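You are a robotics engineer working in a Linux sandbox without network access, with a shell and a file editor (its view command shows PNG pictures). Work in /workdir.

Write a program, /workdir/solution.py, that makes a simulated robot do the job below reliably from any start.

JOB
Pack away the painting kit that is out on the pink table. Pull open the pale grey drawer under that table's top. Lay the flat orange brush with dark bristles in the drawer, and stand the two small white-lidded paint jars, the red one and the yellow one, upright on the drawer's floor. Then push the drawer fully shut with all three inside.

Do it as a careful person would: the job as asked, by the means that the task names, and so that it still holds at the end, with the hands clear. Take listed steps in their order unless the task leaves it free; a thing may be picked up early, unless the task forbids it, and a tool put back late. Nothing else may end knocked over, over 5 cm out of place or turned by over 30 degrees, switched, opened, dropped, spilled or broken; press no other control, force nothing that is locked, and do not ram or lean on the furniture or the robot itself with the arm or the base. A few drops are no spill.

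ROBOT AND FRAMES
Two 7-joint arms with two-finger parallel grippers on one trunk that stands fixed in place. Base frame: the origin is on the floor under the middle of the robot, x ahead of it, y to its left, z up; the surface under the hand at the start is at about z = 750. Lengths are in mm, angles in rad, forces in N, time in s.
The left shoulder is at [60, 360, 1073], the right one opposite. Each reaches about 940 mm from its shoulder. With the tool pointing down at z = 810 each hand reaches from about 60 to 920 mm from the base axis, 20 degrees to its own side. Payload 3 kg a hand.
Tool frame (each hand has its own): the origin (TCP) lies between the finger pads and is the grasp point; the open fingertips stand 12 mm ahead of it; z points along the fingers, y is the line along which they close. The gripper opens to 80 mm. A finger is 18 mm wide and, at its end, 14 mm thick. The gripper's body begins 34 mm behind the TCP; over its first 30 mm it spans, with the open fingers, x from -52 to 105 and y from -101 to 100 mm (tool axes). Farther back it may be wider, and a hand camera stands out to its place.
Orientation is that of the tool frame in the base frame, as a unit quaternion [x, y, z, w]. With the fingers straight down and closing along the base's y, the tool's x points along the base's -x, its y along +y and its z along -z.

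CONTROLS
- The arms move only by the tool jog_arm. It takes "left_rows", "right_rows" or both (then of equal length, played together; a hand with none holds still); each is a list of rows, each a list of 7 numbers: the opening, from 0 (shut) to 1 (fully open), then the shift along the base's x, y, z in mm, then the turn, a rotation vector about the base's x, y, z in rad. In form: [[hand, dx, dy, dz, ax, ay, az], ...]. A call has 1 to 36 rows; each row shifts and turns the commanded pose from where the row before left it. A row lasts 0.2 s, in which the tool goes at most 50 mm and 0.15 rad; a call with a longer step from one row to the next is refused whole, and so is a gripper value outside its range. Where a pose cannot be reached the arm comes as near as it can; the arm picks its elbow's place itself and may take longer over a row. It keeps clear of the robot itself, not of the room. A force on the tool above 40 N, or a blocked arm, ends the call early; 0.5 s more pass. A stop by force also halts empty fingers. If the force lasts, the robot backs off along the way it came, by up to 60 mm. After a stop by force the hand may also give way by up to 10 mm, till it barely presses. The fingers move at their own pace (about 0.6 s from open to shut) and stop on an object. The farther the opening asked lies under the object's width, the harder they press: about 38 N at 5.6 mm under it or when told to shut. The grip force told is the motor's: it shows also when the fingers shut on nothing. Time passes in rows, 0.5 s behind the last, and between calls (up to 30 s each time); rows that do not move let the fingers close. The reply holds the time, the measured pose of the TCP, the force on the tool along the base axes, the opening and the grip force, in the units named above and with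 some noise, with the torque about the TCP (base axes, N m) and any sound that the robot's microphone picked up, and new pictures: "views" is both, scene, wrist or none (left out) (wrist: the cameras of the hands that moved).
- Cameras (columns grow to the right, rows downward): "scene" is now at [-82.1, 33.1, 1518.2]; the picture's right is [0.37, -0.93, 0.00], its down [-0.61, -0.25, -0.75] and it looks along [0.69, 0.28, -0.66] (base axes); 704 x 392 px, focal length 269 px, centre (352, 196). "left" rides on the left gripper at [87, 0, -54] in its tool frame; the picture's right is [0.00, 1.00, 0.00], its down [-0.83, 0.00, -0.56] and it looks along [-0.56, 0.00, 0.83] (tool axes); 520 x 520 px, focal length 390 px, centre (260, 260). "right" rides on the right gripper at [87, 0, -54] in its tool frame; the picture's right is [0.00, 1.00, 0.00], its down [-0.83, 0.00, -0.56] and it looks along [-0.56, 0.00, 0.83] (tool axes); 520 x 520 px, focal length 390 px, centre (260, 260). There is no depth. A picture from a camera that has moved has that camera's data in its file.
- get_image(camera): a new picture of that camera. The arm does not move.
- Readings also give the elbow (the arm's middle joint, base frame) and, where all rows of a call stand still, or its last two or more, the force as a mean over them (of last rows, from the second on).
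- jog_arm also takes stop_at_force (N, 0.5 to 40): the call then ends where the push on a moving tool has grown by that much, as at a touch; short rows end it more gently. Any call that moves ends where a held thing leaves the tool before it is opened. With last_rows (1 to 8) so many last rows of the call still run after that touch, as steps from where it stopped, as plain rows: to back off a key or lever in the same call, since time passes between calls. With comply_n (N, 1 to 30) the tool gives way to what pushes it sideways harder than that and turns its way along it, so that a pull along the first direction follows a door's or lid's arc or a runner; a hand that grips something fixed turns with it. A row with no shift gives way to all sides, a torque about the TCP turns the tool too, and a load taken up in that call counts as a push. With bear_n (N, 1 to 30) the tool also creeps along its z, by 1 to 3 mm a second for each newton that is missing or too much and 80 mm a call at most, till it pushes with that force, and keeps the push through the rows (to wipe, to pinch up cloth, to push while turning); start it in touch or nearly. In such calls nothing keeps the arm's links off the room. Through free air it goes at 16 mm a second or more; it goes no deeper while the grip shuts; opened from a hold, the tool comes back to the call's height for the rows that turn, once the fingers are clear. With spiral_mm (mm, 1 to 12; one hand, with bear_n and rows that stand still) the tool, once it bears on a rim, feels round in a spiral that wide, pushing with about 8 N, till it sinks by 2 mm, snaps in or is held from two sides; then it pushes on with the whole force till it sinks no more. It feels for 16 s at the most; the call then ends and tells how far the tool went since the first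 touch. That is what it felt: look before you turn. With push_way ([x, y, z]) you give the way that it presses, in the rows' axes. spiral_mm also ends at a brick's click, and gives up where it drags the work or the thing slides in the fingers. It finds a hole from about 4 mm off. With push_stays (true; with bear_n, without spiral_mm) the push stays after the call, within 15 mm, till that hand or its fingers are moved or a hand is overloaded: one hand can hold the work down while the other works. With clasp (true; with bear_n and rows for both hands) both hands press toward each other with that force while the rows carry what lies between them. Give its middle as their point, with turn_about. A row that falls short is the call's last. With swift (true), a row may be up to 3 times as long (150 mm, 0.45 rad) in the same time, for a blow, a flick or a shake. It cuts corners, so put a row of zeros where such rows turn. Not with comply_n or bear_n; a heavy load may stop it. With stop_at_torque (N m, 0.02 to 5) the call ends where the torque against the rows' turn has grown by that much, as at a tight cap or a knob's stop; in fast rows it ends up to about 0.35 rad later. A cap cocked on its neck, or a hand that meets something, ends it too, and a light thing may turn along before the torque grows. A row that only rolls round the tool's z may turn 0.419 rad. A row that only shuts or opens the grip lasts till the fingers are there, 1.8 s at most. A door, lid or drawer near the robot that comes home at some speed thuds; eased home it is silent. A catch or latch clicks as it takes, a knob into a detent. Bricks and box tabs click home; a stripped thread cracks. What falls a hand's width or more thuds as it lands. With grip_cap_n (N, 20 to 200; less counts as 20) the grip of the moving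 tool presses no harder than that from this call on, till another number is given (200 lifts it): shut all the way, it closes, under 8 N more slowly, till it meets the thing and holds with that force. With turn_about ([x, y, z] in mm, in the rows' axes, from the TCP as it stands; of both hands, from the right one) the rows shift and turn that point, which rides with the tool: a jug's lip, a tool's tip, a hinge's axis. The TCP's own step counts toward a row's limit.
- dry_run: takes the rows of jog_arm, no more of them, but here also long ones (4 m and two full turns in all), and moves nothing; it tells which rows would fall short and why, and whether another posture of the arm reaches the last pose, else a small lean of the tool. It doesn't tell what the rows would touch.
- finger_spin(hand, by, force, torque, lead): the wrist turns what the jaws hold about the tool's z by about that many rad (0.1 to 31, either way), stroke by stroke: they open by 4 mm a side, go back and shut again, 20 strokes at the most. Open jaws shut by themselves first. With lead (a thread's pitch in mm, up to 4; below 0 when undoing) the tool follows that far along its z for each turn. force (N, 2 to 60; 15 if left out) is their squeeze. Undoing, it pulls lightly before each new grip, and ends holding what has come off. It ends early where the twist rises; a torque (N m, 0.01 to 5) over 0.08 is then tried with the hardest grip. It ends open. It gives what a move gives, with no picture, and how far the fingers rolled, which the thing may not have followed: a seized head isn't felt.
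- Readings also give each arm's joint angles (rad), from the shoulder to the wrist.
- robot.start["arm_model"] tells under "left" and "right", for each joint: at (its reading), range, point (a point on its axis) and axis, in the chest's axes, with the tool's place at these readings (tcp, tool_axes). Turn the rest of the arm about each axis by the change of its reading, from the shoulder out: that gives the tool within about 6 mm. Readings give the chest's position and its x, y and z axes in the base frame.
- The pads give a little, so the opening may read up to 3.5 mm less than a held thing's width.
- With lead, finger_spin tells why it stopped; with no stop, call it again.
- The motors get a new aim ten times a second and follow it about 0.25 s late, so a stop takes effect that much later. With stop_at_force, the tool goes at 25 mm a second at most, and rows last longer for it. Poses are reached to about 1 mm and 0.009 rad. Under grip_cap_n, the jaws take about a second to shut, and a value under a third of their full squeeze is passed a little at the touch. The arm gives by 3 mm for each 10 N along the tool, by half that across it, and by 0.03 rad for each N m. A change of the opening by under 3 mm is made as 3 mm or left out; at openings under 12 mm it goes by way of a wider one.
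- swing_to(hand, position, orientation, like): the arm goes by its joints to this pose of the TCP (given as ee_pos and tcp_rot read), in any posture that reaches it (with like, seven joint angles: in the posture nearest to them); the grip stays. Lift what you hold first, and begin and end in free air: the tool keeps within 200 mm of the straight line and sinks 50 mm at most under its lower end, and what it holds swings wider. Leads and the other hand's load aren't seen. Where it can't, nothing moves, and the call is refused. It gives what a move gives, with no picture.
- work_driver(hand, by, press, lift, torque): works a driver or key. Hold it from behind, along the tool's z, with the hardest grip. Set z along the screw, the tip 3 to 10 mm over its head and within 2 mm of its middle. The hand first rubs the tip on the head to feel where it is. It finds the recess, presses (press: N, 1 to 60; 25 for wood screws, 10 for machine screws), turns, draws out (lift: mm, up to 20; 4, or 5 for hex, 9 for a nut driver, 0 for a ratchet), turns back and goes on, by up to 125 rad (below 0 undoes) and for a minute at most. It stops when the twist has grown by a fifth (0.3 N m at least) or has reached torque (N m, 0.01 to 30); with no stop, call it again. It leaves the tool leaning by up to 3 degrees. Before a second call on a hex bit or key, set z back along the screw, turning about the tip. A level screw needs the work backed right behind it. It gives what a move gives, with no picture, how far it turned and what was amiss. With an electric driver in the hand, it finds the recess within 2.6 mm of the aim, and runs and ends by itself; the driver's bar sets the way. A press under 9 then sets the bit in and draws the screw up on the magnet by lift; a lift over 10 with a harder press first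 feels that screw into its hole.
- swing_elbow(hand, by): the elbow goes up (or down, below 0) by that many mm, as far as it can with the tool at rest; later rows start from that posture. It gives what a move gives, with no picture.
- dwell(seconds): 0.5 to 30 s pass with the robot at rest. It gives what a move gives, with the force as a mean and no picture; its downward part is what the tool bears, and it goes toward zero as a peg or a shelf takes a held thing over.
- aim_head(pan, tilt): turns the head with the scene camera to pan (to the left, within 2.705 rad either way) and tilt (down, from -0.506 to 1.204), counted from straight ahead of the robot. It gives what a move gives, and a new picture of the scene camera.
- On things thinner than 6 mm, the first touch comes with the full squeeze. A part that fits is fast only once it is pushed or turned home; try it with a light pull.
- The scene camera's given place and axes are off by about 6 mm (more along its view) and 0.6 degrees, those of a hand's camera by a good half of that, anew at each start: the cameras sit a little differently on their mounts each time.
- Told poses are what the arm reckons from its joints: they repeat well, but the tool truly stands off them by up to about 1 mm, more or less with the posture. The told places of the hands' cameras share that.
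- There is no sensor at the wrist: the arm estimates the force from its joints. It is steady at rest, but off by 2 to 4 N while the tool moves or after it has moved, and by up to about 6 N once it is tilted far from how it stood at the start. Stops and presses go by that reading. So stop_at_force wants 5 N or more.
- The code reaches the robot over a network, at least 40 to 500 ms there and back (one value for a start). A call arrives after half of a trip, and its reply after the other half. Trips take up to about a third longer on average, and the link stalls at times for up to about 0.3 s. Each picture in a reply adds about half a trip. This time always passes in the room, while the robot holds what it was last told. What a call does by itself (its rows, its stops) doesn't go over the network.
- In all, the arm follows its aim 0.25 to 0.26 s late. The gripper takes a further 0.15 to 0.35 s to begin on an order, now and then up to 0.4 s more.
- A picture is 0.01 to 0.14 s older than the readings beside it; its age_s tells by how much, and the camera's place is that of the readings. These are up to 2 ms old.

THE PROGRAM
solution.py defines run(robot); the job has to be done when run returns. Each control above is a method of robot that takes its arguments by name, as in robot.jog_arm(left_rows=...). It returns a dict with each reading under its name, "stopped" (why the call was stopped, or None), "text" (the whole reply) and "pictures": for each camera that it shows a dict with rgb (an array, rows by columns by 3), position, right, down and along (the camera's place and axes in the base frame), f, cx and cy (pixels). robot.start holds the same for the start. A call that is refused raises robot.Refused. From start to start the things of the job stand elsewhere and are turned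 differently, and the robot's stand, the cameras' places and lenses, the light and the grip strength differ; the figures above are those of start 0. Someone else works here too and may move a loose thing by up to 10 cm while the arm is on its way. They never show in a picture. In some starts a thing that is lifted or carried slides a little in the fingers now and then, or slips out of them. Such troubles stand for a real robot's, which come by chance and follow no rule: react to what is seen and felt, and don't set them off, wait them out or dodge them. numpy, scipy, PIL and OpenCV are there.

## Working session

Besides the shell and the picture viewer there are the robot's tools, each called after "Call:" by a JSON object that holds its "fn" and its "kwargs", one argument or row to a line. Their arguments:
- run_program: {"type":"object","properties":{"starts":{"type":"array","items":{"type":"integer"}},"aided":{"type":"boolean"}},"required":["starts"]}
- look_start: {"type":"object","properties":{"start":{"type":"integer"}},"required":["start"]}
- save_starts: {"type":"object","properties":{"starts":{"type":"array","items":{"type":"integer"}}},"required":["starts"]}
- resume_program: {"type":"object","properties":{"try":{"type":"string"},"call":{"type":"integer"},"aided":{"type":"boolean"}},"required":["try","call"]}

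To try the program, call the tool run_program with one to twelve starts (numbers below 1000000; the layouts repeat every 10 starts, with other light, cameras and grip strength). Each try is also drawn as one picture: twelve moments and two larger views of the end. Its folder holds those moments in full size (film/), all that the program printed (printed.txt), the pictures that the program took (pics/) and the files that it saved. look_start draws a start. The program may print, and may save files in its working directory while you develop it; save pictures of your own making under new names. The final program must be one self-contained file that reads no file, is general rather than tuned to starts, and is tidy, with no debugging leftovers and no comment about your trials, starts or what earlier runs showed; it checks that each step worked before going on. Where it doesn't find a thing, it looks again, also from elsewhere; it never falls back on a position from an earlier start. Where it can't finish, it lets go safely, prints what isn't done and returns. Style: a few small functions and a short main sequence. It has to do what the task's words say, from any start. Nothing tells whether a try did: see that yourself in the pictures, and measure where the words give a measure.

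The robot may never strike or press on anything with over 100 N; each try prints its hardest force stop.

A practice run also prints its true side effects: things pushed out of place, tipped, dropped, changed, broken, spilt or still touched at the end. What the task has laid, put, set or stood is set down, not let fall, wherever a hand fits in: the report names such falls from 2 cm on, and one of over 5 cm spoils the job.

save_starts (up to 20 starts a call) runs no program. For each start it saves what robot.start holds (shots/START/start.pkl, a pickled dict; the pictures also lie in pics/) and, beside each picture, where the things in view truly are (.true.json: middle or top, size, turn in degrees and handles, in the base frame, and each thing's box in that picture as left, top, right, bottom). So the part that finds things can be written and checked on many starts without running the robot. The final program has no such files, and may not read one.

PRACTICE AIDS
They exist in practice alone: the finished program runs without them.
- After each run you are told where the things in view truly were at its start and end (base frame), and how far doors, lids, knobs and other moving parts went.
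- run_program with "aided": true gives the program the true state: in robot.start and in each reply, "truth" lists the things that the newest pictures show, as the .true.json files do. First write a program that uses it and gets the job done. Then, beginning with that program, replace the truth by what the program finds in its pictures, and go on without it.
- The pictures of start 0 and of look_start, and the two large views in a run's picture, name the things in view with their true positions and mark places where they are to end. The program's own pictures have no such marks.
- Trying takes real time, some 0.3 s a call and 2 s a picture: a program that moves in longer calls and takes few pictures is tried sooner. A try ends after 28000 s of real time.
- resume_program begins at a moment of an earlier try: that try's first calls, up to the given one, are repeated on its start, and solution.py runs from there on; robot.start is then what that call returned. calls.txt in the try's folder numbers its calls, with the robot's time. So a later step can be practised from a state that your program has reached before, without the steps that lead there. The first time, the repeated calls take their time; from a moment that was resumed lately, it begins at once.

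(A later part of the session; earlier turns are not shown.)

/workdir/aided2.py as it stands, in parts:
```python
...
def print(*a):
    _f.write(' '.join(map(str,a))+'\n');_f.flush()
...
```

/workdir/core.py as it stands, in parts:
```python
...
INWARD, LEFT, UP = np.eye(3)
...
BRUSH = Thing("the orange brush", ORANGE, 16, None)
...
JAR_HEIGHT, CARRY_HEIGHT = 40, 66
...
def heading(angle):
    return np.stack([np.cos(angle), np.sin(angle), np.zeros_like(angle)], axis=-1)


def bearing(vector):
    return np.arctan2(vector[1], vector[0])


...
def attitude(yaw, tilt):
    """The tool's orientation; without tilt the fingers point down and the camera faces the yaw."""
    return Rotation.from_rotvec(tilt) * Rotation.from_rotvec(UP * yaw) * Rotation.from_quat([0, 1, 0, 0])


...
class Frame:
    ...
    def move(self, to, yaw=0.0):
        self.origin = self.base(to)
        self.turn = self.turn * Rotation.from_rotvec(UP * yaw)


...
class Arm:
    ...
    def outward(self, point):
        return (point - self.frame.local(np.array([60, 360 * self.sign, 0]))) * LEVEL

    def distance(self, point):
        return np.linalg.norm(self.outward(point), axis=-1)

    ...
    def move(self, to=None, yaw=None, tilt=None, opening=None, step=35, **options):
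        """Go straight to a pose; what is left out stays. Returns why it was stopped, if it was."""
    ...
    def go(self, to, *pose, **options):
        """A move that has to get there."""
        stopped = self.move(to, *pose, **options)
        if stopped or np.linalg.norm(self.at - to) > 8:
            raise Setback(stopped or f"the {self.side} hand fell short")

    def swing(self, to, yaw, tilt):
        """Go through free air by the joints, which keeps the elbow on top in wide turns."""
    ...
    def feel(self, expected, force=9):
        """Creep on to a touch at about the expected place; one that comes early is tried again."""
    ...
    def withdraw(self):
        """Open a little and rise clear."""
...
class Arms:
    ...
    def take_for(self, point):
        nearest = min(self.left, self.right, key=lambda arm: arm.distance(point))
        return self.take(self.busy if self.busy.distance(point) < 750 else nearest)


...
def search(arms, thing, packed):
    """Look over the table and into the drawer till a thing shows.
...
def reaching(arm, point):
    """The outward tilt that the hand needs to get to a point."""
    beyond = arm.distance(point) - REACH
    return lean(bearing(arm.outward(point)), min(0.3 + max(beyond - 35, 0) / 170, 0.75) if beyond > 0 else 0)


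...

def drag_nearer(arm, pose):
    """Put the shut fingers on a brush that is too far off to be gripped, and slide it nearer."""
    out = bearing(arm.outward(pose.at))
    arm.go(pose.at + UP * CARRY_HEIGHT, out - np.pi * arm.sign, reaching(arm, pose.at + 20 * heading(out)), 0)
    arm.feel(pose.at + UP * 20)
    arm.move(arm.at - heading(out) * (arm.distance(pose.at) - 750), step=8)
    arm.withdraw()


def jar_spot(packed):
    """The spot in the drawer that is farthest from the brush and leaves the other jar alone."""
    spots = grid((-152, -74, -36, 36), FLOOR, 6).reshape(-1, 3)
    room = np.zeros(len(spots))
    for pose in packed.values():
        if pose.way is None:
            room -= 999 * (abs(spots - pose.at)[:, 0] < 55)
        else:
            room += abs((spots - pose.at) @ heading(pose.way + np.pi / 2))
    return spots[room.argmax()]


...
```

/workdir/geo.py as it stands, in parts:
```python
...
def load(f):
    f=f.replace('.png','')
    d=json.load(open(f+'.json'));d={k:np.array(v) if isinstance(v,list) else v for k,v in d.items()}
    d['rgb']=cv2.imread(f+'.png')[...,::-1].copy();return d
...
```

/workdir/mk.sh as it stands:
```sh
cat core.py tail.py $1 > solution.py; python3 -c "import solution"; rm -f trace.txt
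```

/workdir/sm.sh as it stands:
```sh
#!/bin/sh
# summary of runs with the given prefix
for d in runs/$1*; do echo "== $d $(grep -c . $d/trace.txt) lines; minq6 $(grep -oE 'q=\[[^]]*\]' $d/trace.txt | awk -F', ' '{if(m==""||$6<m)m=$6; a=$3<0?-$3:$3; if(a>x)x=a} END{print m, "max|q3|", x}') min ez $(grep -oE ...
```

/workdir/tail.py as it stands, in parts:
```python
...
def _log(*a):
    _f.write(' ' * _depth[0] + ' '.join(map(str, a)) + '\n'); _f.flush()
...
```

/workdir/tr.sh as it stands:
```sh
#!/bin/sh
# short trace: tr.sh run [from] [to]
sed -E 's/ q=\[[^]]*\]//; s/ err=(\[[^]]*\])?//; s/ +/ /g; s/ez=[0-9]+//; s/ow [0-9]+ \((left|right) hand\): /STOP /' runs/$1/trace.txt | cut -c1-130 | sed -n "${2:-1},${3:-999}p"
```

Call:
{"fn": "run_program", "kwargs": {
  "starts": [32,33]
}}

```text
start 32: the program ran to its end; ended at 252 s after 146 calls; force stops 0; side effects: jar h tipped; picture: runs/018_start32/film.png
truly, at the start (base frame, mm): pink table drawer middle [682.0, -346.0, 675.0], slid to 0.0 (shut 0.0, open 210.0); orange flat brush middle [439.0, -494.0, 753.0], turned -165.0 degrees; red paint jar middle [573.0, -601.0, 768.0], turned -135.0 degrees; yellow paint jar middle [665.0, -481.0, 768.0], turned -135.0 degrees; red paint jar lid middle [573.0, -601.0, 784.0], turned -135.0 degrees; yellow paint jar lid middle [665.0, -481.0, 784.0], turned -135.0 degrees; boxed eraser middle [460.0, -686.0, 762.0], turned -135.0 degrees; candle tin middle [740.0, -50.0, 763.0], turned -135.0 degrees; steel tweezers middle [750.0, -124.0, 754.0], turned -44.0 degrees; tweezers leaf middle [746.0, -109.0, 755.0], turned to -0.0 degrees (shut 6.0, open 0.0); curled wax shaving middle [768.0, -164.0, 751.0], turned -87.0 degrees; candle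 tin middle [796.0, -105.0, 763.0], turned -135.0 degrees; curled wax shaving middle [782.0, -176.0, 751.0], turned -47.0 degrees; candle tin middle [793.0, -15.0, 763.0], turned -135.0 degrees
truly, at the end (base frame, mm): pink table drawer middle [533.0, -198.0, 675.0], slid to 210.0 (shut 0.0, open 210.0); orange flat brush middle [489.0, -171.0, 667.0], turned 173.0 degrees; floor of the pink table drawer top [514.0, -179.0, 663.0], turned -135.0 degrees; red paint jar middle [547.0, -116.0, 681.0], turned 66.0 degrees; yellow paint jar middle [665.0, -481.0, 768.0], turned -135.0 degrees; red paint jar lid middle [561.0, -123.0, 682.0], turned 66.0 degrees; steel tweezers middle [750.0, -124.0, 754.0], turned -44.0 degrees; tweezers leaf middle [746.0, -109.0, 755.0], turned to -0.0 degrees (shut 6.0, open 0.0); candle tin middle [740.0, -50.0, 763.0], turned -135.0 degrees; curled wax shaving middle [768.0, -164.0, 751.0], turned -87.0 degrees; curled wax shaving middle [782.0, -176.0, 751.0], turned -47.0 degrees; candle tin middle [796.0, -105.0, 763.0], turned -135.0 degrees; candle tin middle [793.0, -15.0, 763.0], turned -135.0 degrees; candle tin middle [841.0, -63.0, 763.0], turned -135.0 degrees; pink glass bead middle [821.0, -231.0, 757.0], turned -95.0 degrees; green resin bow middle [840.0, -213.0, 752.0], turned -155.0 degrees
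truly, parts that move: pink table drawer slides from 0 (shut) to 210 (open) mm: 0 at the start, 0 to 210 on the way, 210 at the end; tweezers leaf turns from 6 (shut) to 0 (open) degrees: -0 at the start, -0 to -0 on the way, -0 at the end; bright pink case lid turns from 0 (shut) to 170 (open) degrees: 0 at the start, 0 to 0 on the way, 0 at the end; clear craft case lid turns from 0 (shut) to 170 (open) degrees: -0 at the start, -0 to -0 on the way, -0 at the end; pale pink case lid turns from 0 (shut) to 170 (open) degrees: 0 at the start, 0 to 0 on the way, 0 at the end
Setback: the orange brush is no longer where it was
Setback: injected drop
Setback: the right hand fell short
Setback: the right hand fell short
Setback: the right hand fell short
Setback: the right hand fell short
Not done: packing the red jar, packing the yellow jar, shutting the drawer. Reason: 5 attempts to pack failed

start 33: the program ran to its end; ended at 391 s after 207 calls; force stops 0; side effects: none; picture: runs/018_start33/film.png
truly, at the start (base frame, mm): pink table drawer middle [727.0, 237.0, 675.0], slid to 0.0 (shut 0.0, open 210.0); orange flat brush middle [616.0, 7.0, 753.0], turned -117.0 degrees; red paint jar middle [830.0, -20.0, 768.0], turned -90.0 degrees; yellow paint jar middle [810.0, 130.0, 768.0], turned -90.0 degrees; steel tweezers middle [618.0, 442.0, 754.0], turned 1.0 degrees; tweezers leaf middle [605.0, 450.0, 755.0], turned to -0.0 degrees (shut 6.0, open 0.0); candle tin middle [559.0, 488.0, 763.0], turned -90.0 degrees; curled wax shaving middle [653.0, 417.0, 751.0], turned -67.0 degrees; curled wax shaving middle [659.0, 426.0, 751.0], turned -42.0 degrees; curled wax shaving middle [666.0, 417.0, 751.0], turned 55.0 degrees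; candle tin middle [637.0, 489.0, 763.0], turned -90.0 degrees; curled wax shaving middle [679.0, 418.0, 751.0], turned 81.0 degrees; curled wax shaving middle [677.0, 429.0, 751.0], turned -2.0 degrees; curled wax shaving middle [688.0, 418.0, 751.0], turned 105.0 degrees; curled wax shaving middle [705.0, 417.0, 751.0], turned 0.0 degrees; curled wax shaving middle [678.0, 465.0, 751.0], turned 53.0 degrees
truly, at the end (base frame, mm): pink table drawer middle [727.0, 237.0, 675.0], slid to -0.0 (shut 0.0, open 210.0); orange flat brush middle [670.0, 228.0, 667.0], turned -147.0 degrees; red paint jar middle [627.0, 272.0, 682.0], turned 1.0 degrees; yellow paint jar middle [707.0, 199.0, 682.0], turned 108.0 degrees; candle tin middle [559.0, 488.0, 763.0], turned -90.0 degrees; candle tin middle [572.0, 550.0, 763.0], turned -90.0 degrees; candle tin middle [555.0, 611.0, 763.0], turned -90.0 degrees; tweezers leaf middle [605.0, 450.0, 755.0], turned to -0.0 degrees (shut 6.0, open 0.0); steel tweezers middle [618.0, 442.0, 754.0], turned 1.0 degrees; candle tin middle [559.0, 672.0, 763.0], turned -90.0 degrees; candle tin middle [637.0, 489.0, 763.0], turned -90.0 degrees; candle tin middle [639.0, 550.0, 763.0], turned -90.0 degrees; candle tin middle [643.0, 611.0, 763.0], turned -90.0 degrees; curled wax shaving middle [653.0, 417.0, 751.0], turned -67.0 degrees; curled wax shaving middle [659.0, 426.0, 751.0], turned -42.0 degrees; curled wax shaving middle [666.0, 417.0, 751.0], turned 55.0 degrees
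truly, parts that move: pink table drawer slides from 0 (shut) to 210 (open) mm: 0 at the start, 0 to 210 on the way, -0 at the end; tweezers leaf turns from 6 (shut) to 0 (open) degrees: -0 at the start, -0 to -0 on the way, -0 at the end; clear craft case lid turns from 0 (shut) to 170 (open) degrees: -0 at the start, -0 to -0 on the way, -0 at the end; bright pink case lid turns from 0 (shut) to 170 (open) degrees: 0 at the start, 0 to 0 on the way, 0 at the end; pale pink case lid turns from 0 (shut) to 170 (open) degrees: 0 at the start, 0 to 0 on the way, 0 at the end; upper organiser drawer slides from 0 (shut) to 62 (open) mm: 0 at the start, 0 to 0 on the way, 0 at the end; lower organiser drawer slides from 0 (shut) to 62 (open) mm: 0 at the start, 0 to 0 on the way, 0 at the end
Setback: injected drop
Setback: injected drop
```

```bash
cd /workdir && r=018_start32; n=$(grep -n INJECT runs/$r/trace.txt | cut -d: -f1); sed -n "$((n+20)),$((n+48))p" runs/$r/trace.txt | sed -E 's/ +/ /g' | cut -c1-220; ./sm.sh 018_start33
```

```text
 =see_lid (. red ~[ 270.9 -407.4 0. ]) None
 =see (. red) None
 t=162.1 r SWING at=[ -60. -129.5 234.8] err=[ 0. 0.5 -0.2] w=0.0 q=[0.55, -0.53, -0.41, 2.89, -0.88, 0.5, 1.18] ez=1384 
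 pic 20
 =see_lid (. red ~[-100. 80.8 -87. ]) None
 =see (. red) None
 t=164.8 r SWING at=[-140.4 -0. 129.7] err=[-0.4 -0. -0.3] w=0.0 q=[0.67, 0.11, -0.17, 2.51, 0.03, 0.52, 1.27] ez=1378 
 pic 21
 =see_lid (. red ~[-88.6 76.9 -87. ]) None
 =see (. red) P([-101.8 69.9 -87. ] 0.39)
 =search P([-101.8 69.9 -87. ] 0.39)
 >stand_up (R red P([-101.8 69.9 -87. ] 0.39) -1.18 [0. 0. 0.])
 t=167.3 r SWING at=[ -60.1 -130. 235.2] err=[-0.1 0. 0.2] w=0.0 q=[0.29, -0.45, -0.01, 2.82, -0.64, 0.65, 1.56] ez=1394 
 pic 22
 =find_room (R [-101.8 69.9 -87. ]) [ 70. -40. 0.]
 >pick_up (R red P([-101.8 69.9 -87. ] 0.39) -1.18 [0. 0. 0.])
 t=170.4 r SWING at=[-102.2 70.4 134.3] err=[-0.4 0.6 -0.2] w=0.0 q=[1.34, 0.44, -0.87, 2.21, 0.52, 0.71, 2.08] ez=1337 
 t=173.5 r at=[-101.8 69.7 128.1] err=[ 0. -0.2 83.6] F=[0.0, 1.2, 0.5] w=49.9 q=[1.78, 1.45, -1.55, 2.12, 1.48, 1.49, 2.08] ez=1108 ['right hand out of reach, approached as far as the arm can: row 1 (row 1: joint 7 at i
 !pick_up the right hand fell short
 !stand_up the right hand fell short
!pack the right hand fell short
t=174.6 r at=[-101.8 69.7 128.1] err= F=[-0.1, 1.2, 0.5] w=49.9 q=[1.78, 1.45, -1.55, 2.12, 1.48, 1.49, 2.08] ez=1108 
t=175.6 r at=[-101.8 69.8 128.1] err=[-0.1 0.1 0. ] F=[-0.1, 1.2, 0.5] w=49.9 q=[1.78, 1.45, -1.55, 2.12, 1.48, 1.49, 2.08] ez=1108 
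>pack (. red {ora:P([-103.2 -2.9 -87. ] -2.36)})
 >search (. red {ora:P([-103.2 -2.9 -87. ] -2.36)})
 t=179.7 r SWING at=[ -60.3 -130. 234.9] err=[-0.3 -0. -0.1] w=49.9 q=[0.29, -0.45, -0.01, 2.82, -0.63, 0.65, 1.56] ez=1394 
 pic 23
 =see_lid (. red ~[ 239.5 -393.7 0. ]) None
 =see_lid (. red ~[ 270.5 -402.6 0. ]) None
== runs/018_start33 349 lines; minq6 -0.13 max|q3| 0.66 min ez 952
141: t=159.8 r at=[-128.6 36. -5.1] err=[-6.7 0.2 14.9] F=[1.5, -1.0, 0.1] w=29.7 ez=1031 ['right hand out of reach, approached as far as the arm can: row 5 (row 5: the a
146: !set_down injected drop
147: !stow injected drop
148:!pack injected drop
233: !set_down injected drop
234: !stow injected drop
235:!pack injected drop
256: >stand_up (L yel P([-129.1 -63.1 -87. ] -2.95) -1.37 [0. 0. 0.])
{ora:P([-102.3 -3.7 -87. ] -2.56) red:P([-153.5 36. -87. ] None) yel:P([-72. -37. -87.] None)}) None
1.68 77.72 209.80 209.50 1.64 
```

```bash
cd /workdir && python3 - <<'EOF'
import json, glob, numpy as np
for s in range(10):
    fs = glob.glob(f'shots/{s}/pics/*.true.json') + glob.glob(f'shots/{s}/*.true.json')
    d = {}
    for f in fs:
        t = json.load(open(f))
        items = t if isinstance(t, list) else t.get('things', t)
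        for it in (items if isinstance(items, list) else items.values()):
            if isinstance(it, dict) and it.get('name') in ('orange flat brush', 'red paint jar', 'yellow paint jar', 'boxed eraser'): d[it['name']] = it
    out = []
    for k, it in d.items():
        p = np.array(it.get('middle', [0,0,0]))[:2]
        out.append(f"{k.split()[0]} {p} L{np.linalg.norm(p-[60,360]):.0f} R{np.linalg.norm(p-[60,-360]):.0f}")
    print(s, ' | '.join(sorted(out)))
EOF
grep -h -B6 'no longer where' runs/01[3-8]*/trace.txt | grep -E '=see \(. ora|=track \(. ora' | sed -E 's/ +/ /g' | cut -c1-140; grep -n -A12 '!track the orange' runs/018_start32/trace.txt | grep '=see '; grep '=search' runs/018_start32/trace.txt | head -2
```

```text
0 boxed [0 0] L365 R365 | orange [0 0] L365 R365 | red [0 0] L365 R365 | yellow [0 0] L365 R365
1 orange [0 0] L365 R365 | red [0 0] L365 R365 | yellow [0 0] L365 R365
2 boxed [0 0] L365 R365 | orange [0 0] L365 R365 | red [0 0] L365 R365 | yellow [0 0] L365 R365
3 orange [0 0] L365 R365 | red [0 0] L365 R365 | yellow [0 0] L365 R365
4 boxed [0 0] L365 R365 | orange [0 0] L365 R365 | red [0 0] L365 R365 | yellow [0 0] L365 R365
5 orange [0 0] L365 R365 | red [0 0] L365 R365 | yellow [0 0] L365 R365
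6 boxed [0 0] L365 R365 | orange [0 0] L365 R365 | red [0 0] L365 R365 | yellow [0 0] L365 R365
7 boxed [0 0] L365 R365 | orange [0 0] L365 R365 | red [0 0] L365 R365 | yellow [0 0] L365 R365
8 orange [0 0] L365 R365 | red [0 0] L365 R365 | yellow [0 0] L365 R365
9 boxed [0 0] L365 R365 | orange [0 0] L365 R365 | red [0 0] L365 R365 | yellow [0 0] L365 R365
 =see (. ora) P([ 105.1 -368. 0. ] 1.34)
 =see (. ora) None
 =see (. ora) P([ 104.8 -368.2 0. ] 1.34)
 =see (. ora) None
 =see (. ora) P([ 104.9 -367.5 0. ] 1.34)
 =see (. ora) None
 =see (. ora) P([ 104.8 -367.4 0. ] 1.35)
 =see (. ora) None
 =see (. ora) P([ 105. -368.2 0. ] 1.34)
 =see (. ora) None
 =see (. ora) P([ 137.8 -174.4 0. ] 1.48)
 =see (. ora) None
 =see (. ora) P([ 138.1 -174.3 0. ] 1.47)
 =see (. ora) None
 =see (. ora) P([ 137.6 -174.4 0. ] 1.48)
 =see (. ora) None
 =see (. ora) P([ 137.6 -174.2 0. ] 1.48)
 =see (. ora) None
 =see (. ora) P([ 137.5 -174.3 0. ] 1.48)
 =see (. ora) None
 =see (. ora) P([ 152.7 -118.5 0. ] -1.1)
 =track (. ora P([ 151.3 -120.2 0. ] -1.09)) P([ 152.7 -118.5 0. ] -1.1)
 =see (. ora) None
 =see (. ora) P([ 93. -267.1 0. ] -2.09)
 =track (. ora P([ 89.9 -266.2 0. ] -2.09)) P([ 93. -267.1 0. ] -2.09)
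 =see (. ora) P([ 88.6 -323. 0. ] -2.07)
80-  =see (. ora) None
 =search  P([  89.9 -266.2    0. ] -2.09)
 =search  P([  86.8 -327.2    0. ] -2.07)
```

```bash
cd /workdir && python3 - <<'EOF'
import json, glob, numpy as np
for s in range(10):
    fs = glob.glob(f'shots/{s}/pics/*.true.json') + glob.glob(f'shots/{s}/*.true.json')
    d = {}
    for f in fs:
        t = json.load(open(f))
        items = t if isinstance(t, list) else t.get('things', t)
        for it in (items if isinstance(items, list) else items.values()):
            if isinstance(it, dict) and it.get('name') in ('orange flat brush', 'red paint jar', 'yellow paint jar'): d[it['name']] = it
    if s == 0: print(d['orange flat brush'])
    out = []
    for k, it in d.items():
        key = [q for q in it if 'mid' in q][0]
        p = np.array(it[key])[:2]
        out.append(f"{k.split()[0]} {p} L{np.linalg.norm(p-[60,360]):.0f} R{np.linalg.norm(p-[60,-360]):.0f}")
    print(s, ' | '.join(sorted(out)))
EOF
```

```text
{'name': 'orange flat brush', 'centre': [780.0, 10.0, 753.0], 'size': [132.0, 23.0, 7.0], 'yaw': -63.0, 'tilt': 0, 'foot_top_z': [750.0, 757.0], 'box': [25, 301, 117, 349]}Traceback (most recent call last):
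  File "<stdin>", line 13, in <module>
IndexError: list index out of range
```

```bash
cd /workdir && python3 - <<'EOF'
import json, glob, numpy as np
for s in range(10):
    fs = glob.glob(f'shots/{s}/pics/*.true.json') + glob.glob(f'shots/{s}/*.true.json')
    d = {}
    for f in fs:
        t = json.load(open(f))
        items = t if isinstance(t, list) else t.get('things', t)
        for it in (items if isinstance(items, list) else items.values()):
            if isinstance(it, dict) and it.get('name') in ('orange flat brush', 'red paint jar', 'yellow paint jar'): d[it['name']] = it
    out = []
    for k, it in d.items():
        p = np.array(it['centre'])[:2]
        out.append(f"{k.split()[0]} {p} L{np.linalg.norm(p-[60,360]):.0f} R{np.linalg.norm(p-[60,-360]):.0f}")
    print(s, ' | '.join(sorted(out)), d['orange flat brush']['yaw'])
EOF
```

```text
0 orange [780.  10.] L801 R810 | red [ 880. -120.] L950 R854 | yellow [860.  30.] L865 R890 -63.0
1 orange [686. 143.] L663 R803 | red [830. -70.] L882 R823 | yellow [810.  80.] L801 R870 -126.0
2 orange [ 438. -494.] L934 R401 | red [ 573. -601.] L1089 R567 | yellow [ 665. -481.] L1036 R617 -165.0
3 orange [616.   7.] L659 R666 | red [830. -20.] L859 R842 | yellow [810. 130.] L784 R896 -117.0
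4 orange [ 649. -229.] L833 R603 | red [830. -70.] L882 R823 | yellow [810.  80.] L801 R870 -42.0
5 orange [ 681. -179.] L822 R647 | red [830. -70.] L882 R823 | yellow [810.  80.] L801 R870 77.0
6 orange [ 699. -484.] L1059 R651 | red [ 538. -636.] L1105 R552 | yellow [ 629. -516.] L1045 R590 123.0
7 orange [698. -50.] L758 R709 | red [ 830. -120.] L907 R807 | yellow [810.  30.] L819 R845 -27.0
8 orange [763. -32.] L805 R776 | red [ 880. -120.] L950 R854 | yellow [860.  30.] L865 R890 85.0
9 orange [637.  72.] L645 R721 | red [ 830. -170.] L935 R793 | yellow [810. -20.] L841 R823 146.0
```

```bash
cd /workdir && cat > x.py <<'EOF'

# ---- dev: first slide the brush away from the robot ----
_fill = fill_drawer
def fill_drawer(arms, packed):
    pose = search(arms, BRUSH, packed); arm = arms.take_for(pose.at)
    out = bearing(arm.outward(pose.at)); far = pose.at + heading(out) * 70
    arm.swing(pose.at + UP * 150, out - np.pi * arm.sign, reaching(arm, far + 20 * heading(out)))
    arm.go(pose.at + UP * CARRY_HEIGHT, opening=0)
    arm.feel(pose.at + UP * 20)
    arm.move(arm.at + heading(out) * 70, step=8)
    arm.withdraw(); _log('INJECT slid', arm.distance(far))
    _fill(arms, packed)
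EOF
sh mk.sh x.py
```

```text
(no output)
```

Call:
{"fn": "run_program", "kwargs": {
  "starts": [10,18]
}}

```text
start 10: the program ran to its end; ended at 409 s after 184 calls; force stops 0; side effects: none; picture: runs/019_start10/film.png
truly, at the start (base frame, mm): pink table drawer middle [777.0, 137.0, 675.0], slid to 0.0 (shut 0.0, open 210.0); orange flat brush middle [780.0, 10.0, 753.0], turned -63.0 degrees; red paint jar middle [880.0, -120.0, 768.0], turned -90.0 degrees; yellow paint jar middle [860.0, 30.0, 768.0], turned -90.0 degrees; red paint jar lid middle [880.0, -120.0, 784.0], turned -90.0 degrees; boxed eraser middle [860.0, -260.0, 762.0], turned -90.0 degrees; yellow paint jar lid middle [860.0, 30.0, 784.0], turned -90.0 degrees; candle tin middle [609.0, 388.0, 763.0], turned -90.0 degrees; steel tweezers middle [668.0, 342.0, 754.0], turned 1.0 degrees; tweezers leaf middle [655.0, 351.0, 755.0], turned to -0.0 degrees (shut 6.0, open 0.0); curled wax shaving middle [703.0, 317.0, 751.0], turned -67.0 degrees; candle tin middle [622.0, 450.0, 763.0], turned -90.0 degrees; curled wax shaving middle [709.0, 327.0, 751.0], turned -42.0 degrees; candle tin middle [687.0, 389.0, 763.0], turned -90.0 degrees; curled wax shaving middle [727.0, 329.0, 751.0], turned -2.0 degrees; curled wax shaving middle [728.0, 365.0, 751.0], turned 53.0 degrees
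truly, at the end (base frame, mm): pink table drawer middle [777.0, 137.0, 675.0], slid to -0.0 (shut 0.0, open 210.0); orange flat brush middle [738.0, 129.0, 667.0], turned -45.0 degrees; red paint jar middle [681.0, 98.0, 682.0], turned -110.0 degrees; yellow paint jar middle [759.0, 171.0, 682.0], turned -70.0 degrees; candle tin middle [605.0, 511.0, 763.0], turned -90.0 degrees; candle tin middle [609.0, 572.0, 763.0], turned -90.0 degrees; candle tin middle [622.0, 450.0, 763.0], turned -90.0 degrees; candle tin middle [609.0, 388.0, 763.0], turned -90.0 degrees; candle tin middle [625.0, 638.0, 763.0], turned -90.0 degrees; candle tin middle [692.0, 511.0, 763.0], turned -90.0 degrees; candle tin middle [689.0, 450.0, 763.0], turned -90.0 degrees; candle tin middle [690.0, 572.0, 763.0], turned -90.0 degrees; steel tweezers middle [668.0, 342.0, 754.0], turned 1.0 degrees; candle tin middle [687.0, 389.0, 763.0], turned -90.0 degrees; hot plate dial middle [625.0, 729.0, 778.0], turned to 0.0 degrees (shut 0.0, open 243.0); candle tin middle [687.0, 633.0, 763.0], turned -90.0 degrees
truly, parts that move: pink table drawer slides from 0 (shut) to 210 (open) mm: 0 at the start, 0 to 210 on the way, -0 at the end; tweezers leaf turns from 6 (shut) to 0 (open) degrees: -0 at the start, -0 to -0 on the way, -0 at the end; hot plate dial turns from 0 (shut) to 243 (open) degrees: 0 at the start, 0 to 0 on the way, 0 at the end; clear craft case lid turns from 0 (shut) to 170 (open) degrees: -0 at the start, -0 to -0 on the way, -0 at the end; bright pink case lid turns from 0 (shut) to 170 (open) degrees: 0 at the start, 0 to 0 on the way, 0 at the end; pale pink case lid turns from 0 (shut) to 170 (open) degrees: 0 at the start, 0 to 0 on the way, 0 at the end; upper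 organiser drawer slides from 0 (shut) to 62 (open) mm: 0 at the start, 0 to 0 on the way, 0 at the end; lower organiser drawer slides from 0 (shut) to 62 (open) mm: 0 at the start, 0 to 0 on the way, 0 at the end
Setback: the orange brush cannot be got hold of

start 18: the program ran to its end; ended at 294 s after 152 calls; force stops 0; side effects: none; picture: runs/019_start18/film.png
truly, at the start (base frame, mm): pink table drawer middle [777.0, 137.0, 675.0], slid to 0.0 (shut 0.0, open 210.0); orange flat brush middle [763.0, -32.0, 753.0], turned 85.0 degrees; red paint jar middle [880.0, -120.0, 768.0], turned -90.0 degrees; yellow paint jar middle [860.0, 30.0, 768.0], turned -90.0 degrees; candle tin middle [609.0, 388.0, 763.0], turned -90.0 degrees; steel tweezers middle [668.0, 342.0, 754.0], turned 1.0 degrees; tweezers leaf middle [655.0, 350.0, 755.0], turned to -0.0 degrees (shut 6.0, open 0.0); candle tin middle [622.0, 450.0, 763.0], turned -90.0 degrees; candle tin middle [687.0, 389.0, 763.0], turned -90.0 degrees; curled wax shaving middle [703.0, 317.0, 751.0], turned -67.0 degrees; curled wax shaving middle [709.0, 326.0, 751.0], turned -42.0 degrees; curled wax shaving middle [716.0, 317.0, 751.0], turned 55.0 degrees; curled wax shaving middle [727.0, 329.0, 751.0], turned -2.0 degrees; curled wax shaving middle [729.0, 318.0, 751.0], turned 81.0 degrees; candle tin middle [689.0, 450.0, 763.0], turned -90.0 degrees; curled wax shaving middle [728.0, 365.0, 751.0], turned 53.0 degrees
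truly, at the end (base frame, mm): pink table drawer middle [777.0, 137.0, 675.0], slid to -0.0 (shut 0.0, open 210.0); orange flat brush middle [739.0, 142.0, 667.0], turned 45.0 degrees; red paint jar middle [681.0, 172.0, 682.0], turned -110.0 degrees; yellow paint jar middle [759.0, 100.0, 682.0], turned -68.0 degrees; candle tin middle [605.0, 511.0, 763.0], turned -90.0 degrees; candle tin middle [609.0, 572.0, 763.0], turned -90.0 degrees; candle tin middle [622.0, 450.0, 763.0], turned -90.0 degrees; candle tin middle [609.0, 388.0, 763.0], turned -90.0 degrees; candle tin middle [625.0, 638.0, 763.0], turned -90.0 degrees; candle tin middle [693.0, 511.0, 763.0], turned -90.0 degrees; candle tin middle [689.0, 450.0, 763.0], turned -90.0 degrees; candle tin middle [690.0, 572.0, 763.0], turned -90.0 degrees; tweezers leaf middle [655.0, 350.0, 755.0], turned to -0.0 degrees (shut 6.0, open 0.0); steel tweezers middle [668.0, 342.0, 754.0], turned 1.0 degrees; hot plate dial middle [625.0, 729.0, 778.0], turned to 0.0 degrees (shut 0.0, open 243.0); candle tin middle [687.0, 389.0, 763.0], turned -90.0 degrees
truly, parts that move: pink table drawer slides from 0 (shut) to 210 (open) mm: 0 at the start, 0 to 210 on the way, -0 at the end; tweezers leaf turns from 6 (shut) to 0 (open) degrees: -0 at the start, -0 to -0 on the way, -0 at the end; hot plate dial turns from 0 (shut) to 243 (open) degrees: 0 at the start, 0 to 0 on the way, 0 at the end; clear craft case lid turns from 0 (shut) to 170 (open) degrees: -0 at the start, -0 to -0 on the way, -0 at the end; bright pink case lid turns from 0 (shut) to 170 (open) degrees: 0 at the start, 0 to 0 on the way, 0 at the end; upper organiser drawer slides from 0 (shut) to 62 (open) mm: 0 at the start, 0 to 0 on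 the way, 0 at the end; pale pink case lid turns from 0 (shut) to 170 (open) degrees: 0 at the start, 0 to 0 on the way, 0 at the end; lower organiser drawer slides from 0 (shut) to 62 (open) mm: 0 at the start, 0 to 0 on the way, 0 at the end
```

```bash
cd /workdir; for r in 019_start10 019_start18; do echo == $r; n=$(grep -n '>search' runs/$r/trace.txt | head -1 | cut -d: -f1); m=$(grep -n '>stow' runs/$r/trace.txt | head -1 | cut -d: -f1); ./tr.sh $r $n $m | grep -v '=see \|pic \|>search\|frame' | cut -c1-120; done
```

```text
== 019_start10
 t=60.8 r SWING at=[ -60.1 -129.4 234.8] w=0.0  
=search P([ 153.7 -118. 0. ] -1.09)
t=65.1 r at=[-222.6 -634.4 279.7] F=[0.9, 2.5, -0.9] w=0.0  
t=68.4 l SWING at=[-0.2 0.8 89.7] w=80.0  
t=70.7 l at=[-0.5 -0.3 89.8] F=[-2.7, 0.2, 0.0] w=0.0  
t=76.3 l SWING at=[ 154. -118.6 150.1] w=0.0  
t=77.6 l at=[ 153.1 -117.5 66.3] F=[-1.6, -0.1, 0.9] w=0.0  
t=84.1 l at=[ 154.1 -117.8 21.1] F=[-1.9, 0.7, 1.9] w=0.0  STOP the force on the tool changed by as much as 
t=86.7 l at=[ 216.8 -147.7 20.4] F=[-2.5, -0.3, 0.6] w=0.0  
t=88.0 l at=[ 216. -148. 99.2] F=[-2.1, 0.4, 0.3] w=0.0  
t=89.4 l at=[ 215.7 -146.8 100.2] F=[-3.0, 0.0, 0.7] w=0.0  ['left hand out of reach, approached as far as the arm can: 
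INJECT slid 863.7398463863939
>pack (. ora {})
 t=95.8 l SWING at=[ -60.1 -130. 235.2] w=0.0  
 =search P([ 168.8 -124.9 0. ] -1.09)
 >drag_nearer (L P([ 168.8 -124.9 0. ] -1.09))
 t=102.5 l at=[ 169.9 -125.1 67.4] F=[-2.5, -1.2, 0.6] w=0.0  
 t=108.8 l at=[ 169.9 -125.4 20.1] F=[-1.2, 0.8, 0.3] w=0.0  STOP the force on the tool changed by as much as 
 t=111.1 l at=[115.4 -98.3 20. ] F=[-0.9, 0.2, -0.4] w=0.0  
 t=112.4 l at=[115.5 -97.8 99.5] F=[-0.9, -0.2, -0.5] w=0.0  
 t=113.7 l at=[114.8 -98.6 100.4] F=[-1.4, 0.1, -1.3] w=0.0  
 t=119.9 l SWING at=[ -60. -130.1 235.4] w=0.0  
 =search P([ 163.6 -123. 0. ] -1.09)
 >drag_nearer (L P([ 163.6 -123. 0. ] -1.09))
 t=126.7 l at=[ 163.6 -121.4 66.7] F=[-2.2, 0.8, 2.0] w=0.0  
 t=133.2 l at=[ 164.8 -124.3 20. ] F=[-2.8, -0.1, 2.1] w=0.0  STOP the force on the tool changed by as much as 
 t=135.3 l at=[114.4 -99.6 20.1] F=[-1.2, -0.5, -0.5] w=0.0  
 t=136.6 l at=[ 114.1 -100.3 98.7] F=[-0.9, -0.2, -0.8] w=0.0  
 t=137.9 l at=[ 114.5 -100.1 99.5] F=[-2.0, -0.9, 0.1] w=0.0  
 t=144.1 l SWING at=[ -60.3 -130. 234.8] w=0.0  
 =search P([ 160.4 -122.1 0. ] -1.09)
 >drag_nearer (L P([ 160.4 -122.1 0. ] -1.09))
 t=150.8 l at=[ 161.8 -122.1 67.6] F=[-3.1, 0.2, 1.1] w=0.0  
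 t=157.1 l at=[ 159.1 -121.9 19.9] F=[-1.8, 0.2, 1.3] w=0.0  STOP the force on the tool changed by as much as 
 t=159.2 l at=[112.5 -99.2 19.9] F=[-0.3, 0.1, 0.6] w=0.0  
 t=160.5 l at=[112.3 -99. 99.4] F=[-0.4, -0.6, 0.1] w=0.0  
 t=161.9 l at=[112.9 -98.7 99.4] F=[-0.5, 0.9, 1.7] w=0.0  
 t=168.0 l SWING at=[ -60.2 -129.8 234.7] w=0.0  
 =search P([ 154.5 -119.5 0. ] -1.09)
 >drag_nearer (L P([ 154.5 -119.5 0. ] -1.09))
 t=174.9 l at=[ 155.3 -119.2 67.3] F=[0.1, 0.1, -0.6] w=0.0  
 t=181.0 l at=[ 156. -119.7 20.1] F=[-2.3, -0.3, 0.5] w=0.0  STOP the force on the tool changed by as much as 
 t=182.9 l at=[115. -99.1 19.9] F=[-1.7, 0.4, -0.2] w=0.0  
 t=184.3 l at=[114.4 -98.7 99.4] F=[-1.7, 0.6, 0.5] w=0.0  
 t=185.6 l at=[114.6 -98.9 100.2] F=[-1.2, -0.3, 0.8] w=0.0  
!pack the orange brush cannot be got hold of
t=186.5 l at=[114.6 -99.1 100.1] F=[-0.9, -0.3, -0.5] w=0.0  
t=187.4 l at=[114.6 -99.1 100.1] F=[-0.7, -0.5, -0.6] w=0.0  
>pack (. ora {})
 t=193.6 l SWING at=[ -60.2 -129.7 234.7] w=0.0  
 =search P([ 145.9 -115.9 0. ] -1.09)
 >stow (L ora P([ 145.9 -115.9 0. ] -1.09) (-1.09 [-0. -0. 0.]) {})
== 019_start18
 t=63.4 r SWING at=[ -60.4 -128.8 235. ] w=0.0  
=search P([ 139.2 -174.3 0. ] 1.47)
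t=70.6 r SWING at=[ 138.9 -174.2 149.8] w=0.0  
t=71.9 r at=[ 139.7 -174.3 67.4] F=[-2.2, -0.5, 2.0] w=0.0  
t=78.0 r at=[ 140.1 -173.7 21.3] F=[-2.7, -0.4, 3.4] w=0.0  STOP the force on the tool changed by as much as 
t=80.5 r at=[ 202.6 -145.4 20.4] F=[-1.7, -1.2, 0.7] w=0.0  
t=81.8 r at=[ 203.1 -145.8 100. ] F=[-2.3, -0.9, 2.2] w=0.0  
t=83.3 r at=[ 202.2 -146.3 100.3] F=[-2.5, -1.8, 0.7] w=0.0  ['right hand out of reach, approached as far as the arm can
INJECT slid 842.160140605312
>pack (. ora {})
 t=89.8 r SWING at=[ -60.1 -130. 235.2] w=0.0  
 =search P([ 145.9 -170.3 0. ] 1.46)
 >stow (R ora P([ 145.9 -170.3 0. ] 1.46) (1.46 [ 0. -0. 0.]) {})
```

```bash
cd /workdir && python3 - <<'EOF'
s = open('core.py').read()
i = s.index('def drag_nearer('); j = s.index('def jar_spot(')
s = s[:i] + '''def drag_nearer(arm, pose):
    """Press the shut fingers on a brush that is too far off to be gripped, and slide it nearer."""
    out = bearing(arm.outward(pose.at))
    spot, yaw = pose.at + 4 * heading(out), out - np.pi * arm.sign
    tilt = reaching(arm, spot + 20 * heading(out))
    arm.swing(spot - 200 * attitude(yaw, tilt).apply(UP), yaw, tilt)
    arm.go(spot + UP * 55, yaw, tilt, 0)
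    arm.feel(spot + UP * 20)
    arm.move(arm.at - heading(out) * (arm.distance(spot) - 750), step=6, bear_n=8, push_way=[0, 0, -1])
    arm.withdraw()


''' + s[j:]
open('core.py', 'w').write(s)
x = open('x.py').read()
x = x.replace("arm.move(arm.at + heading(out) * 70, step=8)", "arm.move(arm.at + heading(out) * 70, step=6, bear_n=8, push_way=[0, 0, -1])").replace("arm.go(pose.at + UP * CARRY_HEIGHT, opening=0)\n    arm.feel(pose.at + UP * 20)", "arm.go(pose.at + 4 * heading(out) + UP * CARRY_HEIGHT, opening=0)\n    arm.feel(pose.at + 4 * heading(out) + UP * 20)")
open('x.py', 'w').write(x)
EOF
sh mk.sh x.py
```

```text
(no output)
```

Call:
{"fn": "run_program", "kwargs": {
  "starts": [10,18]
}}

```text
start 10: the program ran to its end; ended at 393 s after 193 calls; force stops 0; side effects: none; picture: runs/020_start10/film.png
truly, at the start (base frame, mm): pink table drawer middle [777.0, 137.0, 675.0], slid to 0.0 (shut 0.0, open 210.0); orange flat brush middle [780.0, 10.0, 753.0], turned -63.0 degrees; red paint jar middle [880.0, -120.0, 768.0], turned -90.0 degrees; yellow paint jar middle [860.0, 30.0, 768.0], turned -90.0 degrees; red paint jar lid middle [880.0, -120.0, 784.0], turned -90.0 degrees; boxed eraser middle [860.0, -260.0, 762.0], turned -90.0 degrees; yellow paint jar lid middle [860.0, 30.0, 784.0], turned -90.0 degrees; candle tin middle [609.0, 388.0, 763.0], turned -90.0 degrees; steel tweezers middle [668.0, 342.0, 754.0], turned 1.0 degrees; tweezers leaf middle [655.0, 351.0, 755.0], turned to -0.0 degrees (shut 6.0, open 0.0); curled wax shaving middle [703.0, 317.0, 751.0], turned -67.0 degrees; candle tin middle [622.0, 450.0, 763.0], turned -90.0 degrees; curled wax shaving middle [709.0, 327.0, 751.0], turned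 -42.0 degrees; candle tin middle [687.0, 389.0, 763.0], turned -90.0 degrees; curled wax shaving middle [727.0, 329.0, 751.0], turned -2.0 degrees; curled wax shaving middle [728.0, 365.0, 751.0], turned 53.0 degrees
truly, at the end (base frame, mm): pink table drawer middle [777.0, 137.0, 675.0], slid to -0.0 (shut 0.0, open 210.0); orange flat brush middle [727.0, 130.0, 667.0], turned -134.0 degrees; red paint jar middle [680.0, 170.0, 682.0], turned -138.0 degrees; yellow paint jar middle [758.0, 99.0, 682.0], turned -68.0 degrees; candle tin middle [605.0, 511.0, 763.0], turned -90.0 degrees; candle tin middle [609.0, 572.0, 763.0], turned -90.0 degrees; candle tin middle [622.0, 450.0, 763.0], turned -90.0 degrees; candle tin middle [609.0, 388.0, 763.0], turned -90.0 degrees; candle tin middle [625.0, 638.0, 763.0], turned -90.0 degrees; candle tin middle [692.0, 511.0, 763.0], turned -90.0 degrees; candle tin middle [689.0, 450.0, 763.0], turned -90.0 degrees; candle tin middle [690.0, 572.0, 763.0], turned -90.0 degrees; tweezers leaf middle [655.0, 351.0, 755.0], turned to -0.0 degrees (shut 6.0, open 0.0); steel tweezers middle [668.0, 342.0, 754.0], turned 1.0 degrees; hot plate dial middle [625.0, 729.0, 778.0], turned to 0.0 degrees (shut 0.0, open 243.0); candle tin middle [687.0, 389.0, 763.0], turned -90.0 degrees
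truly, parts that move: pink table drawer slides from 0 (shut) to 210 (open) mm: 0 at the start, 0 to 210 on the way, -0 at the end; tweezers leaf turns from 6 (shut) to 0 (open) degrees: -0 at the start, -0 to -0 on the way, -0 at the end; hot plate dial turns from 0 (shut) to 243 (open) degrees: 0 at the start, 0 to 0 on the way, 0 at the end; clear craft case lid turns from 0 (shut) to 170 (open) degrees: -0 at the start, -0 to -0 on the way, -0 at the end; bright pink case lid turns from 0 (shut) to 170 (open) degrees: 0 at the start, 0 to 0 on the way, 0 at the end; pale pink case lid turns from 0 (shut) to 170 (open) degrees: 0 at the start, 0 to 0 on the way, 0 at the end; upper organiser drawer slides from 0 (shut) to 62 (open) mm: 0 at the start, 0 to 0 on the way, 0 at the end; lower organiser drawer slides from 0 (shut) to 62 (open) mm: 0 at the start, 0 to 0 on the way, 0 at the end

start 18: the program ran to its end; ended at 321 s after 160 calls; force stops 0; side effects: none; picture: runs/020_start18/film.png
truly, at the start (base frame, mm): pink table drawer middle [777.0, 137.0, 675.0], slid to 0.0 (shut 0.0, open 210.0); orange flat brush middle [763.0, -32.0, 753.0], turned 85.0 degrees; red paint jar middle [880.0, -120.0, 768.0], turned -90.0 degrees; yellow paint jar middle [860.0, 30.0, 768.0], turned -90.0 degrees; candle tin middle [609.0, 388.0, 763.0], turned -90.0 degrees; steel tweezers middle [668.0, 342.0, 754.0], turned 1.0 degrees; tweezers leaf middle [655.0, 350.0, 755.0], turned to -0.0 degrees (shut 6.0, open 0.0); candle tin middle [622.0, 450.0, 763.0], turned -90.0 degrees; candle tin middle [687.0, 389.0, 763.0], turned -90.0 degrees; curled wax shaving middle [703.0, 317.0, 751.0], turned -67.0 degrees; curled wax shaving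 middle [709.0, 326.0, 751.0], turned -42.0 degrees; curled wax shaving middle [716.0, 317.0, 751.0], turned 55.0 degrees; curled wax shaving middle [727.0, 329.0, 751.0], turned -2.0 degrees; curled wax shaving middle [729.0, 318.0, 751.0], turned 81.0 degrees; candle tin middle [689.0, 450.0, 763.0], turned -90.0 degrees; curled wax shaving middle [728.0, 365.0, 751.0], turned 53.0 degrees
truly, at the end (base frame, mm): pink table drawer middle [777.0, 137.0, 675.0], slid to -0.0 (shut 0.0, open 210.0); orange flat brush middle [738.0, 142.0, 667.0], turned 45.0 degrees; red paint jar middle [679.0, 172.0, 682.0], turned -110.0 degrees; yellow paint jar middle [759.0, 99.0, 682.0], turned -66.0 degrees; candle tin middle [605.0, 511.0, 763.0], turned -90.0 degrees; candle tin middle [609.0, 572.0, 763.0], turned -90.0 degrees; candle tin middle [622.0, 450.0, 763.0], turned -90.0 degrees; candle tin middle [609.0, 388.0, 763.0], turned -90.0 degrees; candle tin middle [625.0, 638.0, 763.0], turned -90.0 degrees; candle tin middle [693.0, 511.0, 763.0], turned -90.0 degrees; candle tin middle [689.0, 450.0, 763.0], turned -90.0 degrees; candle tin middle [690.0, 572.0, 763.0], turned -90.0 degrees; tweezers leaf middle [655.0, 350.0, 755.0], turned to -0.0 degrees (shut 6.0, open 0.0); steel tweezers middle [668.0, 342.0, 754.0], turned 1.0 degrees; hot plate dial middle [625.0, 729.0, 778.0], turned to 0.0 degrees (shut 0.0, open 243.0); candle tin middle [687.0, 389.0, 763.0], turned -90.0 degrees
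truly, parts that move: pink table drawer slides from 0 (shut) to 210 (open) mm: 0 at the start, 0 to 210 on the way, -0 at the end; tweezers leaf turns from 6 (shut) to 0 (open) degrees: -0 at the start, -0 to -0 on the way, -0 at the end; hot plate dial turns from 0 (shut) to 243 (open) degrees: 0 at the start, 0 to 0 on the way, 0 at the end; clear craft case lid turns from 0 (shut) to 170 (open) degrees: -0 at the start, -0 to -0 on the way, -0 at the end; bright pink case lid turns from 0 (shut) to 170 (open) degrees: 0 at the start, 0 to 0 on the way, 0 at the end; upper organiser drawer slides from 0 (shut) to 62 (open) mm: 0 at the start, 0 to 0 on the way, 0 at the end; pale pink case lid turns from 0 (shut) to 170 (open) degrees: 0 at the start, 0 to 0 on the way, 0 at the end; lower organiser drawer slides from 0 (shut) to 62 (open) mm: 0 at the start, 0 to 0 on the way, 0 at the end
```

```bash
cd /workdir && for r in 020_start10 020_start18; do echo == $r; n=$(grep -n '>search' runs/$r/trace.txt | head -1 | cut -d: -f1); m=$(grep -n '>stow' runs/$r/trace.txt | head -1 | cut -d: -f1); ./tr.sh $r $n $m | grep -v '=see \|pic \|>search\|frame' | cut -c1-100; done
```

```text
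== 020_start10
 t=63.1 r SWING at=[ -60.2 -130.2 235. ] w=0.0  
=search P([ 153.6 -119. 0. ] -1.09)
t=67.3 r at=[-223.2 -636.1 279.7] F=[1.5, 2.8, 0.0] w=0.0  
t=70.7 l SWING at=[-0.2 0.7 90.8] w=80.0  
t=72.2 l at=[-0.2 0.8 90.3] F=[-2.3, -0.4, 0.4] w=0.0  
t=78.5 l SWING at=[ 153.5 -119.1 150. ] w=0.0  
t=80.0 l at=[ 157.7 -120.4 66.1] F=[-2.8, -0.1, -0.2] w=0.0  
t=86.3 l at=[ 158. -121.5 20.7] F=[-2.4, -1.0, 1.2] w=0.0  STOP the force on the tool changed by as 
t=89.4 l at=[ 221.4 -150.3 20.5] F=[-5.7, 1.8, 9.1] w=0.0  
t=90.9 l at=[ 221.2 -150.3 94.2] F=[-1.2, 1.1, -1.1] w=0.0  
t=92.5 l at=[ 219.5 -149.6 94.7] F=[-0.2, 0.2, 0.5] w=0.0  ['left hand out of reach, approached as f
INJECT slid 864.2020829803604
>pack (. ora {})
 t=98.9 l SWING at=[ -59.9 -129.9 235.2] w=0.0  
 =search P([ 214.2 -145.2 0. ] -1.11)
 t=103.0 l at=[-222.4 365.3 280. ] F=[-0.6, -1.5, 1.1] w=0.0  
 >drag_nearer (R P([ 214.2 -145.2 0. ] -1.11))
 t=108.2 r SWING at=[ 119.7 -187.6 168.6] w=0.0  
 t=110.0 r at=[ 217.6 -143.7 55. ] F=[0.2, 1.0, 0.4] w=0.0  
 t=115.2 r at=[ 217.4 -143.5 21.1] F=[1.7, 0.4, 0.2] w=0.0  STOP the force on the tool changed by as
 t=119.5 r at=[ 121.6 -186.4 21. ] F=[3.1, 0.5, 6.6] w=0.0  
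 t=120.9 r at=[ 119.9 -187.2 94. ] F=[1.8, 2.2, -0.6] w=0.0  
 t=122.6 r at=[ 119.8 -186.7 94.5] F=[0.7, 1.8, 0.6] w=0.0  
 t=128.9 r SWING at=[ -60.1 -129.6 234.8] w=0.0  
 =search P([ 121.5 -189.6 0. ] -1.1)
 >stow (R ora P([ 121.5 -189.6 0. ] -1.1) (2.04 [ 0. -0. 0.]) {})
== 020_start18
 t=63.4 r SWING at=[ -59.6 -129.3 235.5] w=0.0  
=search P([ 139.1 -174.4 0. ] 1.47)
t=69.9 r SWING at=[ 139.2 -174.1 150. ] w=0.0  
t=71.4 r at=[ 142.4 -172.3 66.1] F=[-2.2, -1.4, 2.4] w=0.0  
t=77.7 r at=[ 143.2 -171.8 21.2] F=[-2.5, -1.7, 2.5] w=0.0  STOP the force on the tool changed by as
t=80.8 r at=[ 206.3 -143.4 20.9] F=[-3.3, -1.8, 7.9] w=0.0  
t=82.2 r at=[ 205.6 -143.8 95.4] F=[-2.3, -1.1, 1.8] w=0.0  
t=83.7 r at=[ 205.1 -143.9 95.6] F=[-2.9, 1.1, 2.1] w=0.0  ['right hand out of reach, approached as 
INJECT slid 842.0545705772151
>pack (. ora {})
 t=90.1 r SWING at=[ -60.7 -129.7 235.5] w=0.0  
 =search P([ 200.2 -145.4 0. ] 1.5)
 >drag_nearer (R P([ 200.2 -145.4 0. ] 1.5))
 t=96.7 r SWING at=[ 117. -183.5 175.6] w=0.0  
 t=98.6 r at=[ 203.8 -143.5 54. ] F=[-3.5, -1.9, 1.6] w=0.0  
 t=103.6 r at=[ 204.3 -143.1 21.3] F=[-2.3, -0.7, 2.0] w=0.0  STOP the force on the tool changed by 
 t=107.5 r at=[ 120.1 -180.5 21.2] F=[0.0, -0.8, 9.1] w=0.0  
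 t=108.9 r at=[ 118.8 -181.7 95. ] F=[-2.7, -1.9, 0.2] w=0.0  
 t=110.4 r at=[ 118.6 -181.1 95.8] F=[-2.6, -0.3, 0.6] w=0.0  
 t=116.7 r SWING at=[ -60.3 -129.8 235. ] w=0.0  
 =search P([ 118.4 -183.1 0. ] 1.5)
 >stow (R ora P([ 118.4 -183.1 0. ] 1.5) (1.50 [ 0. -0. 0.]) {})
```

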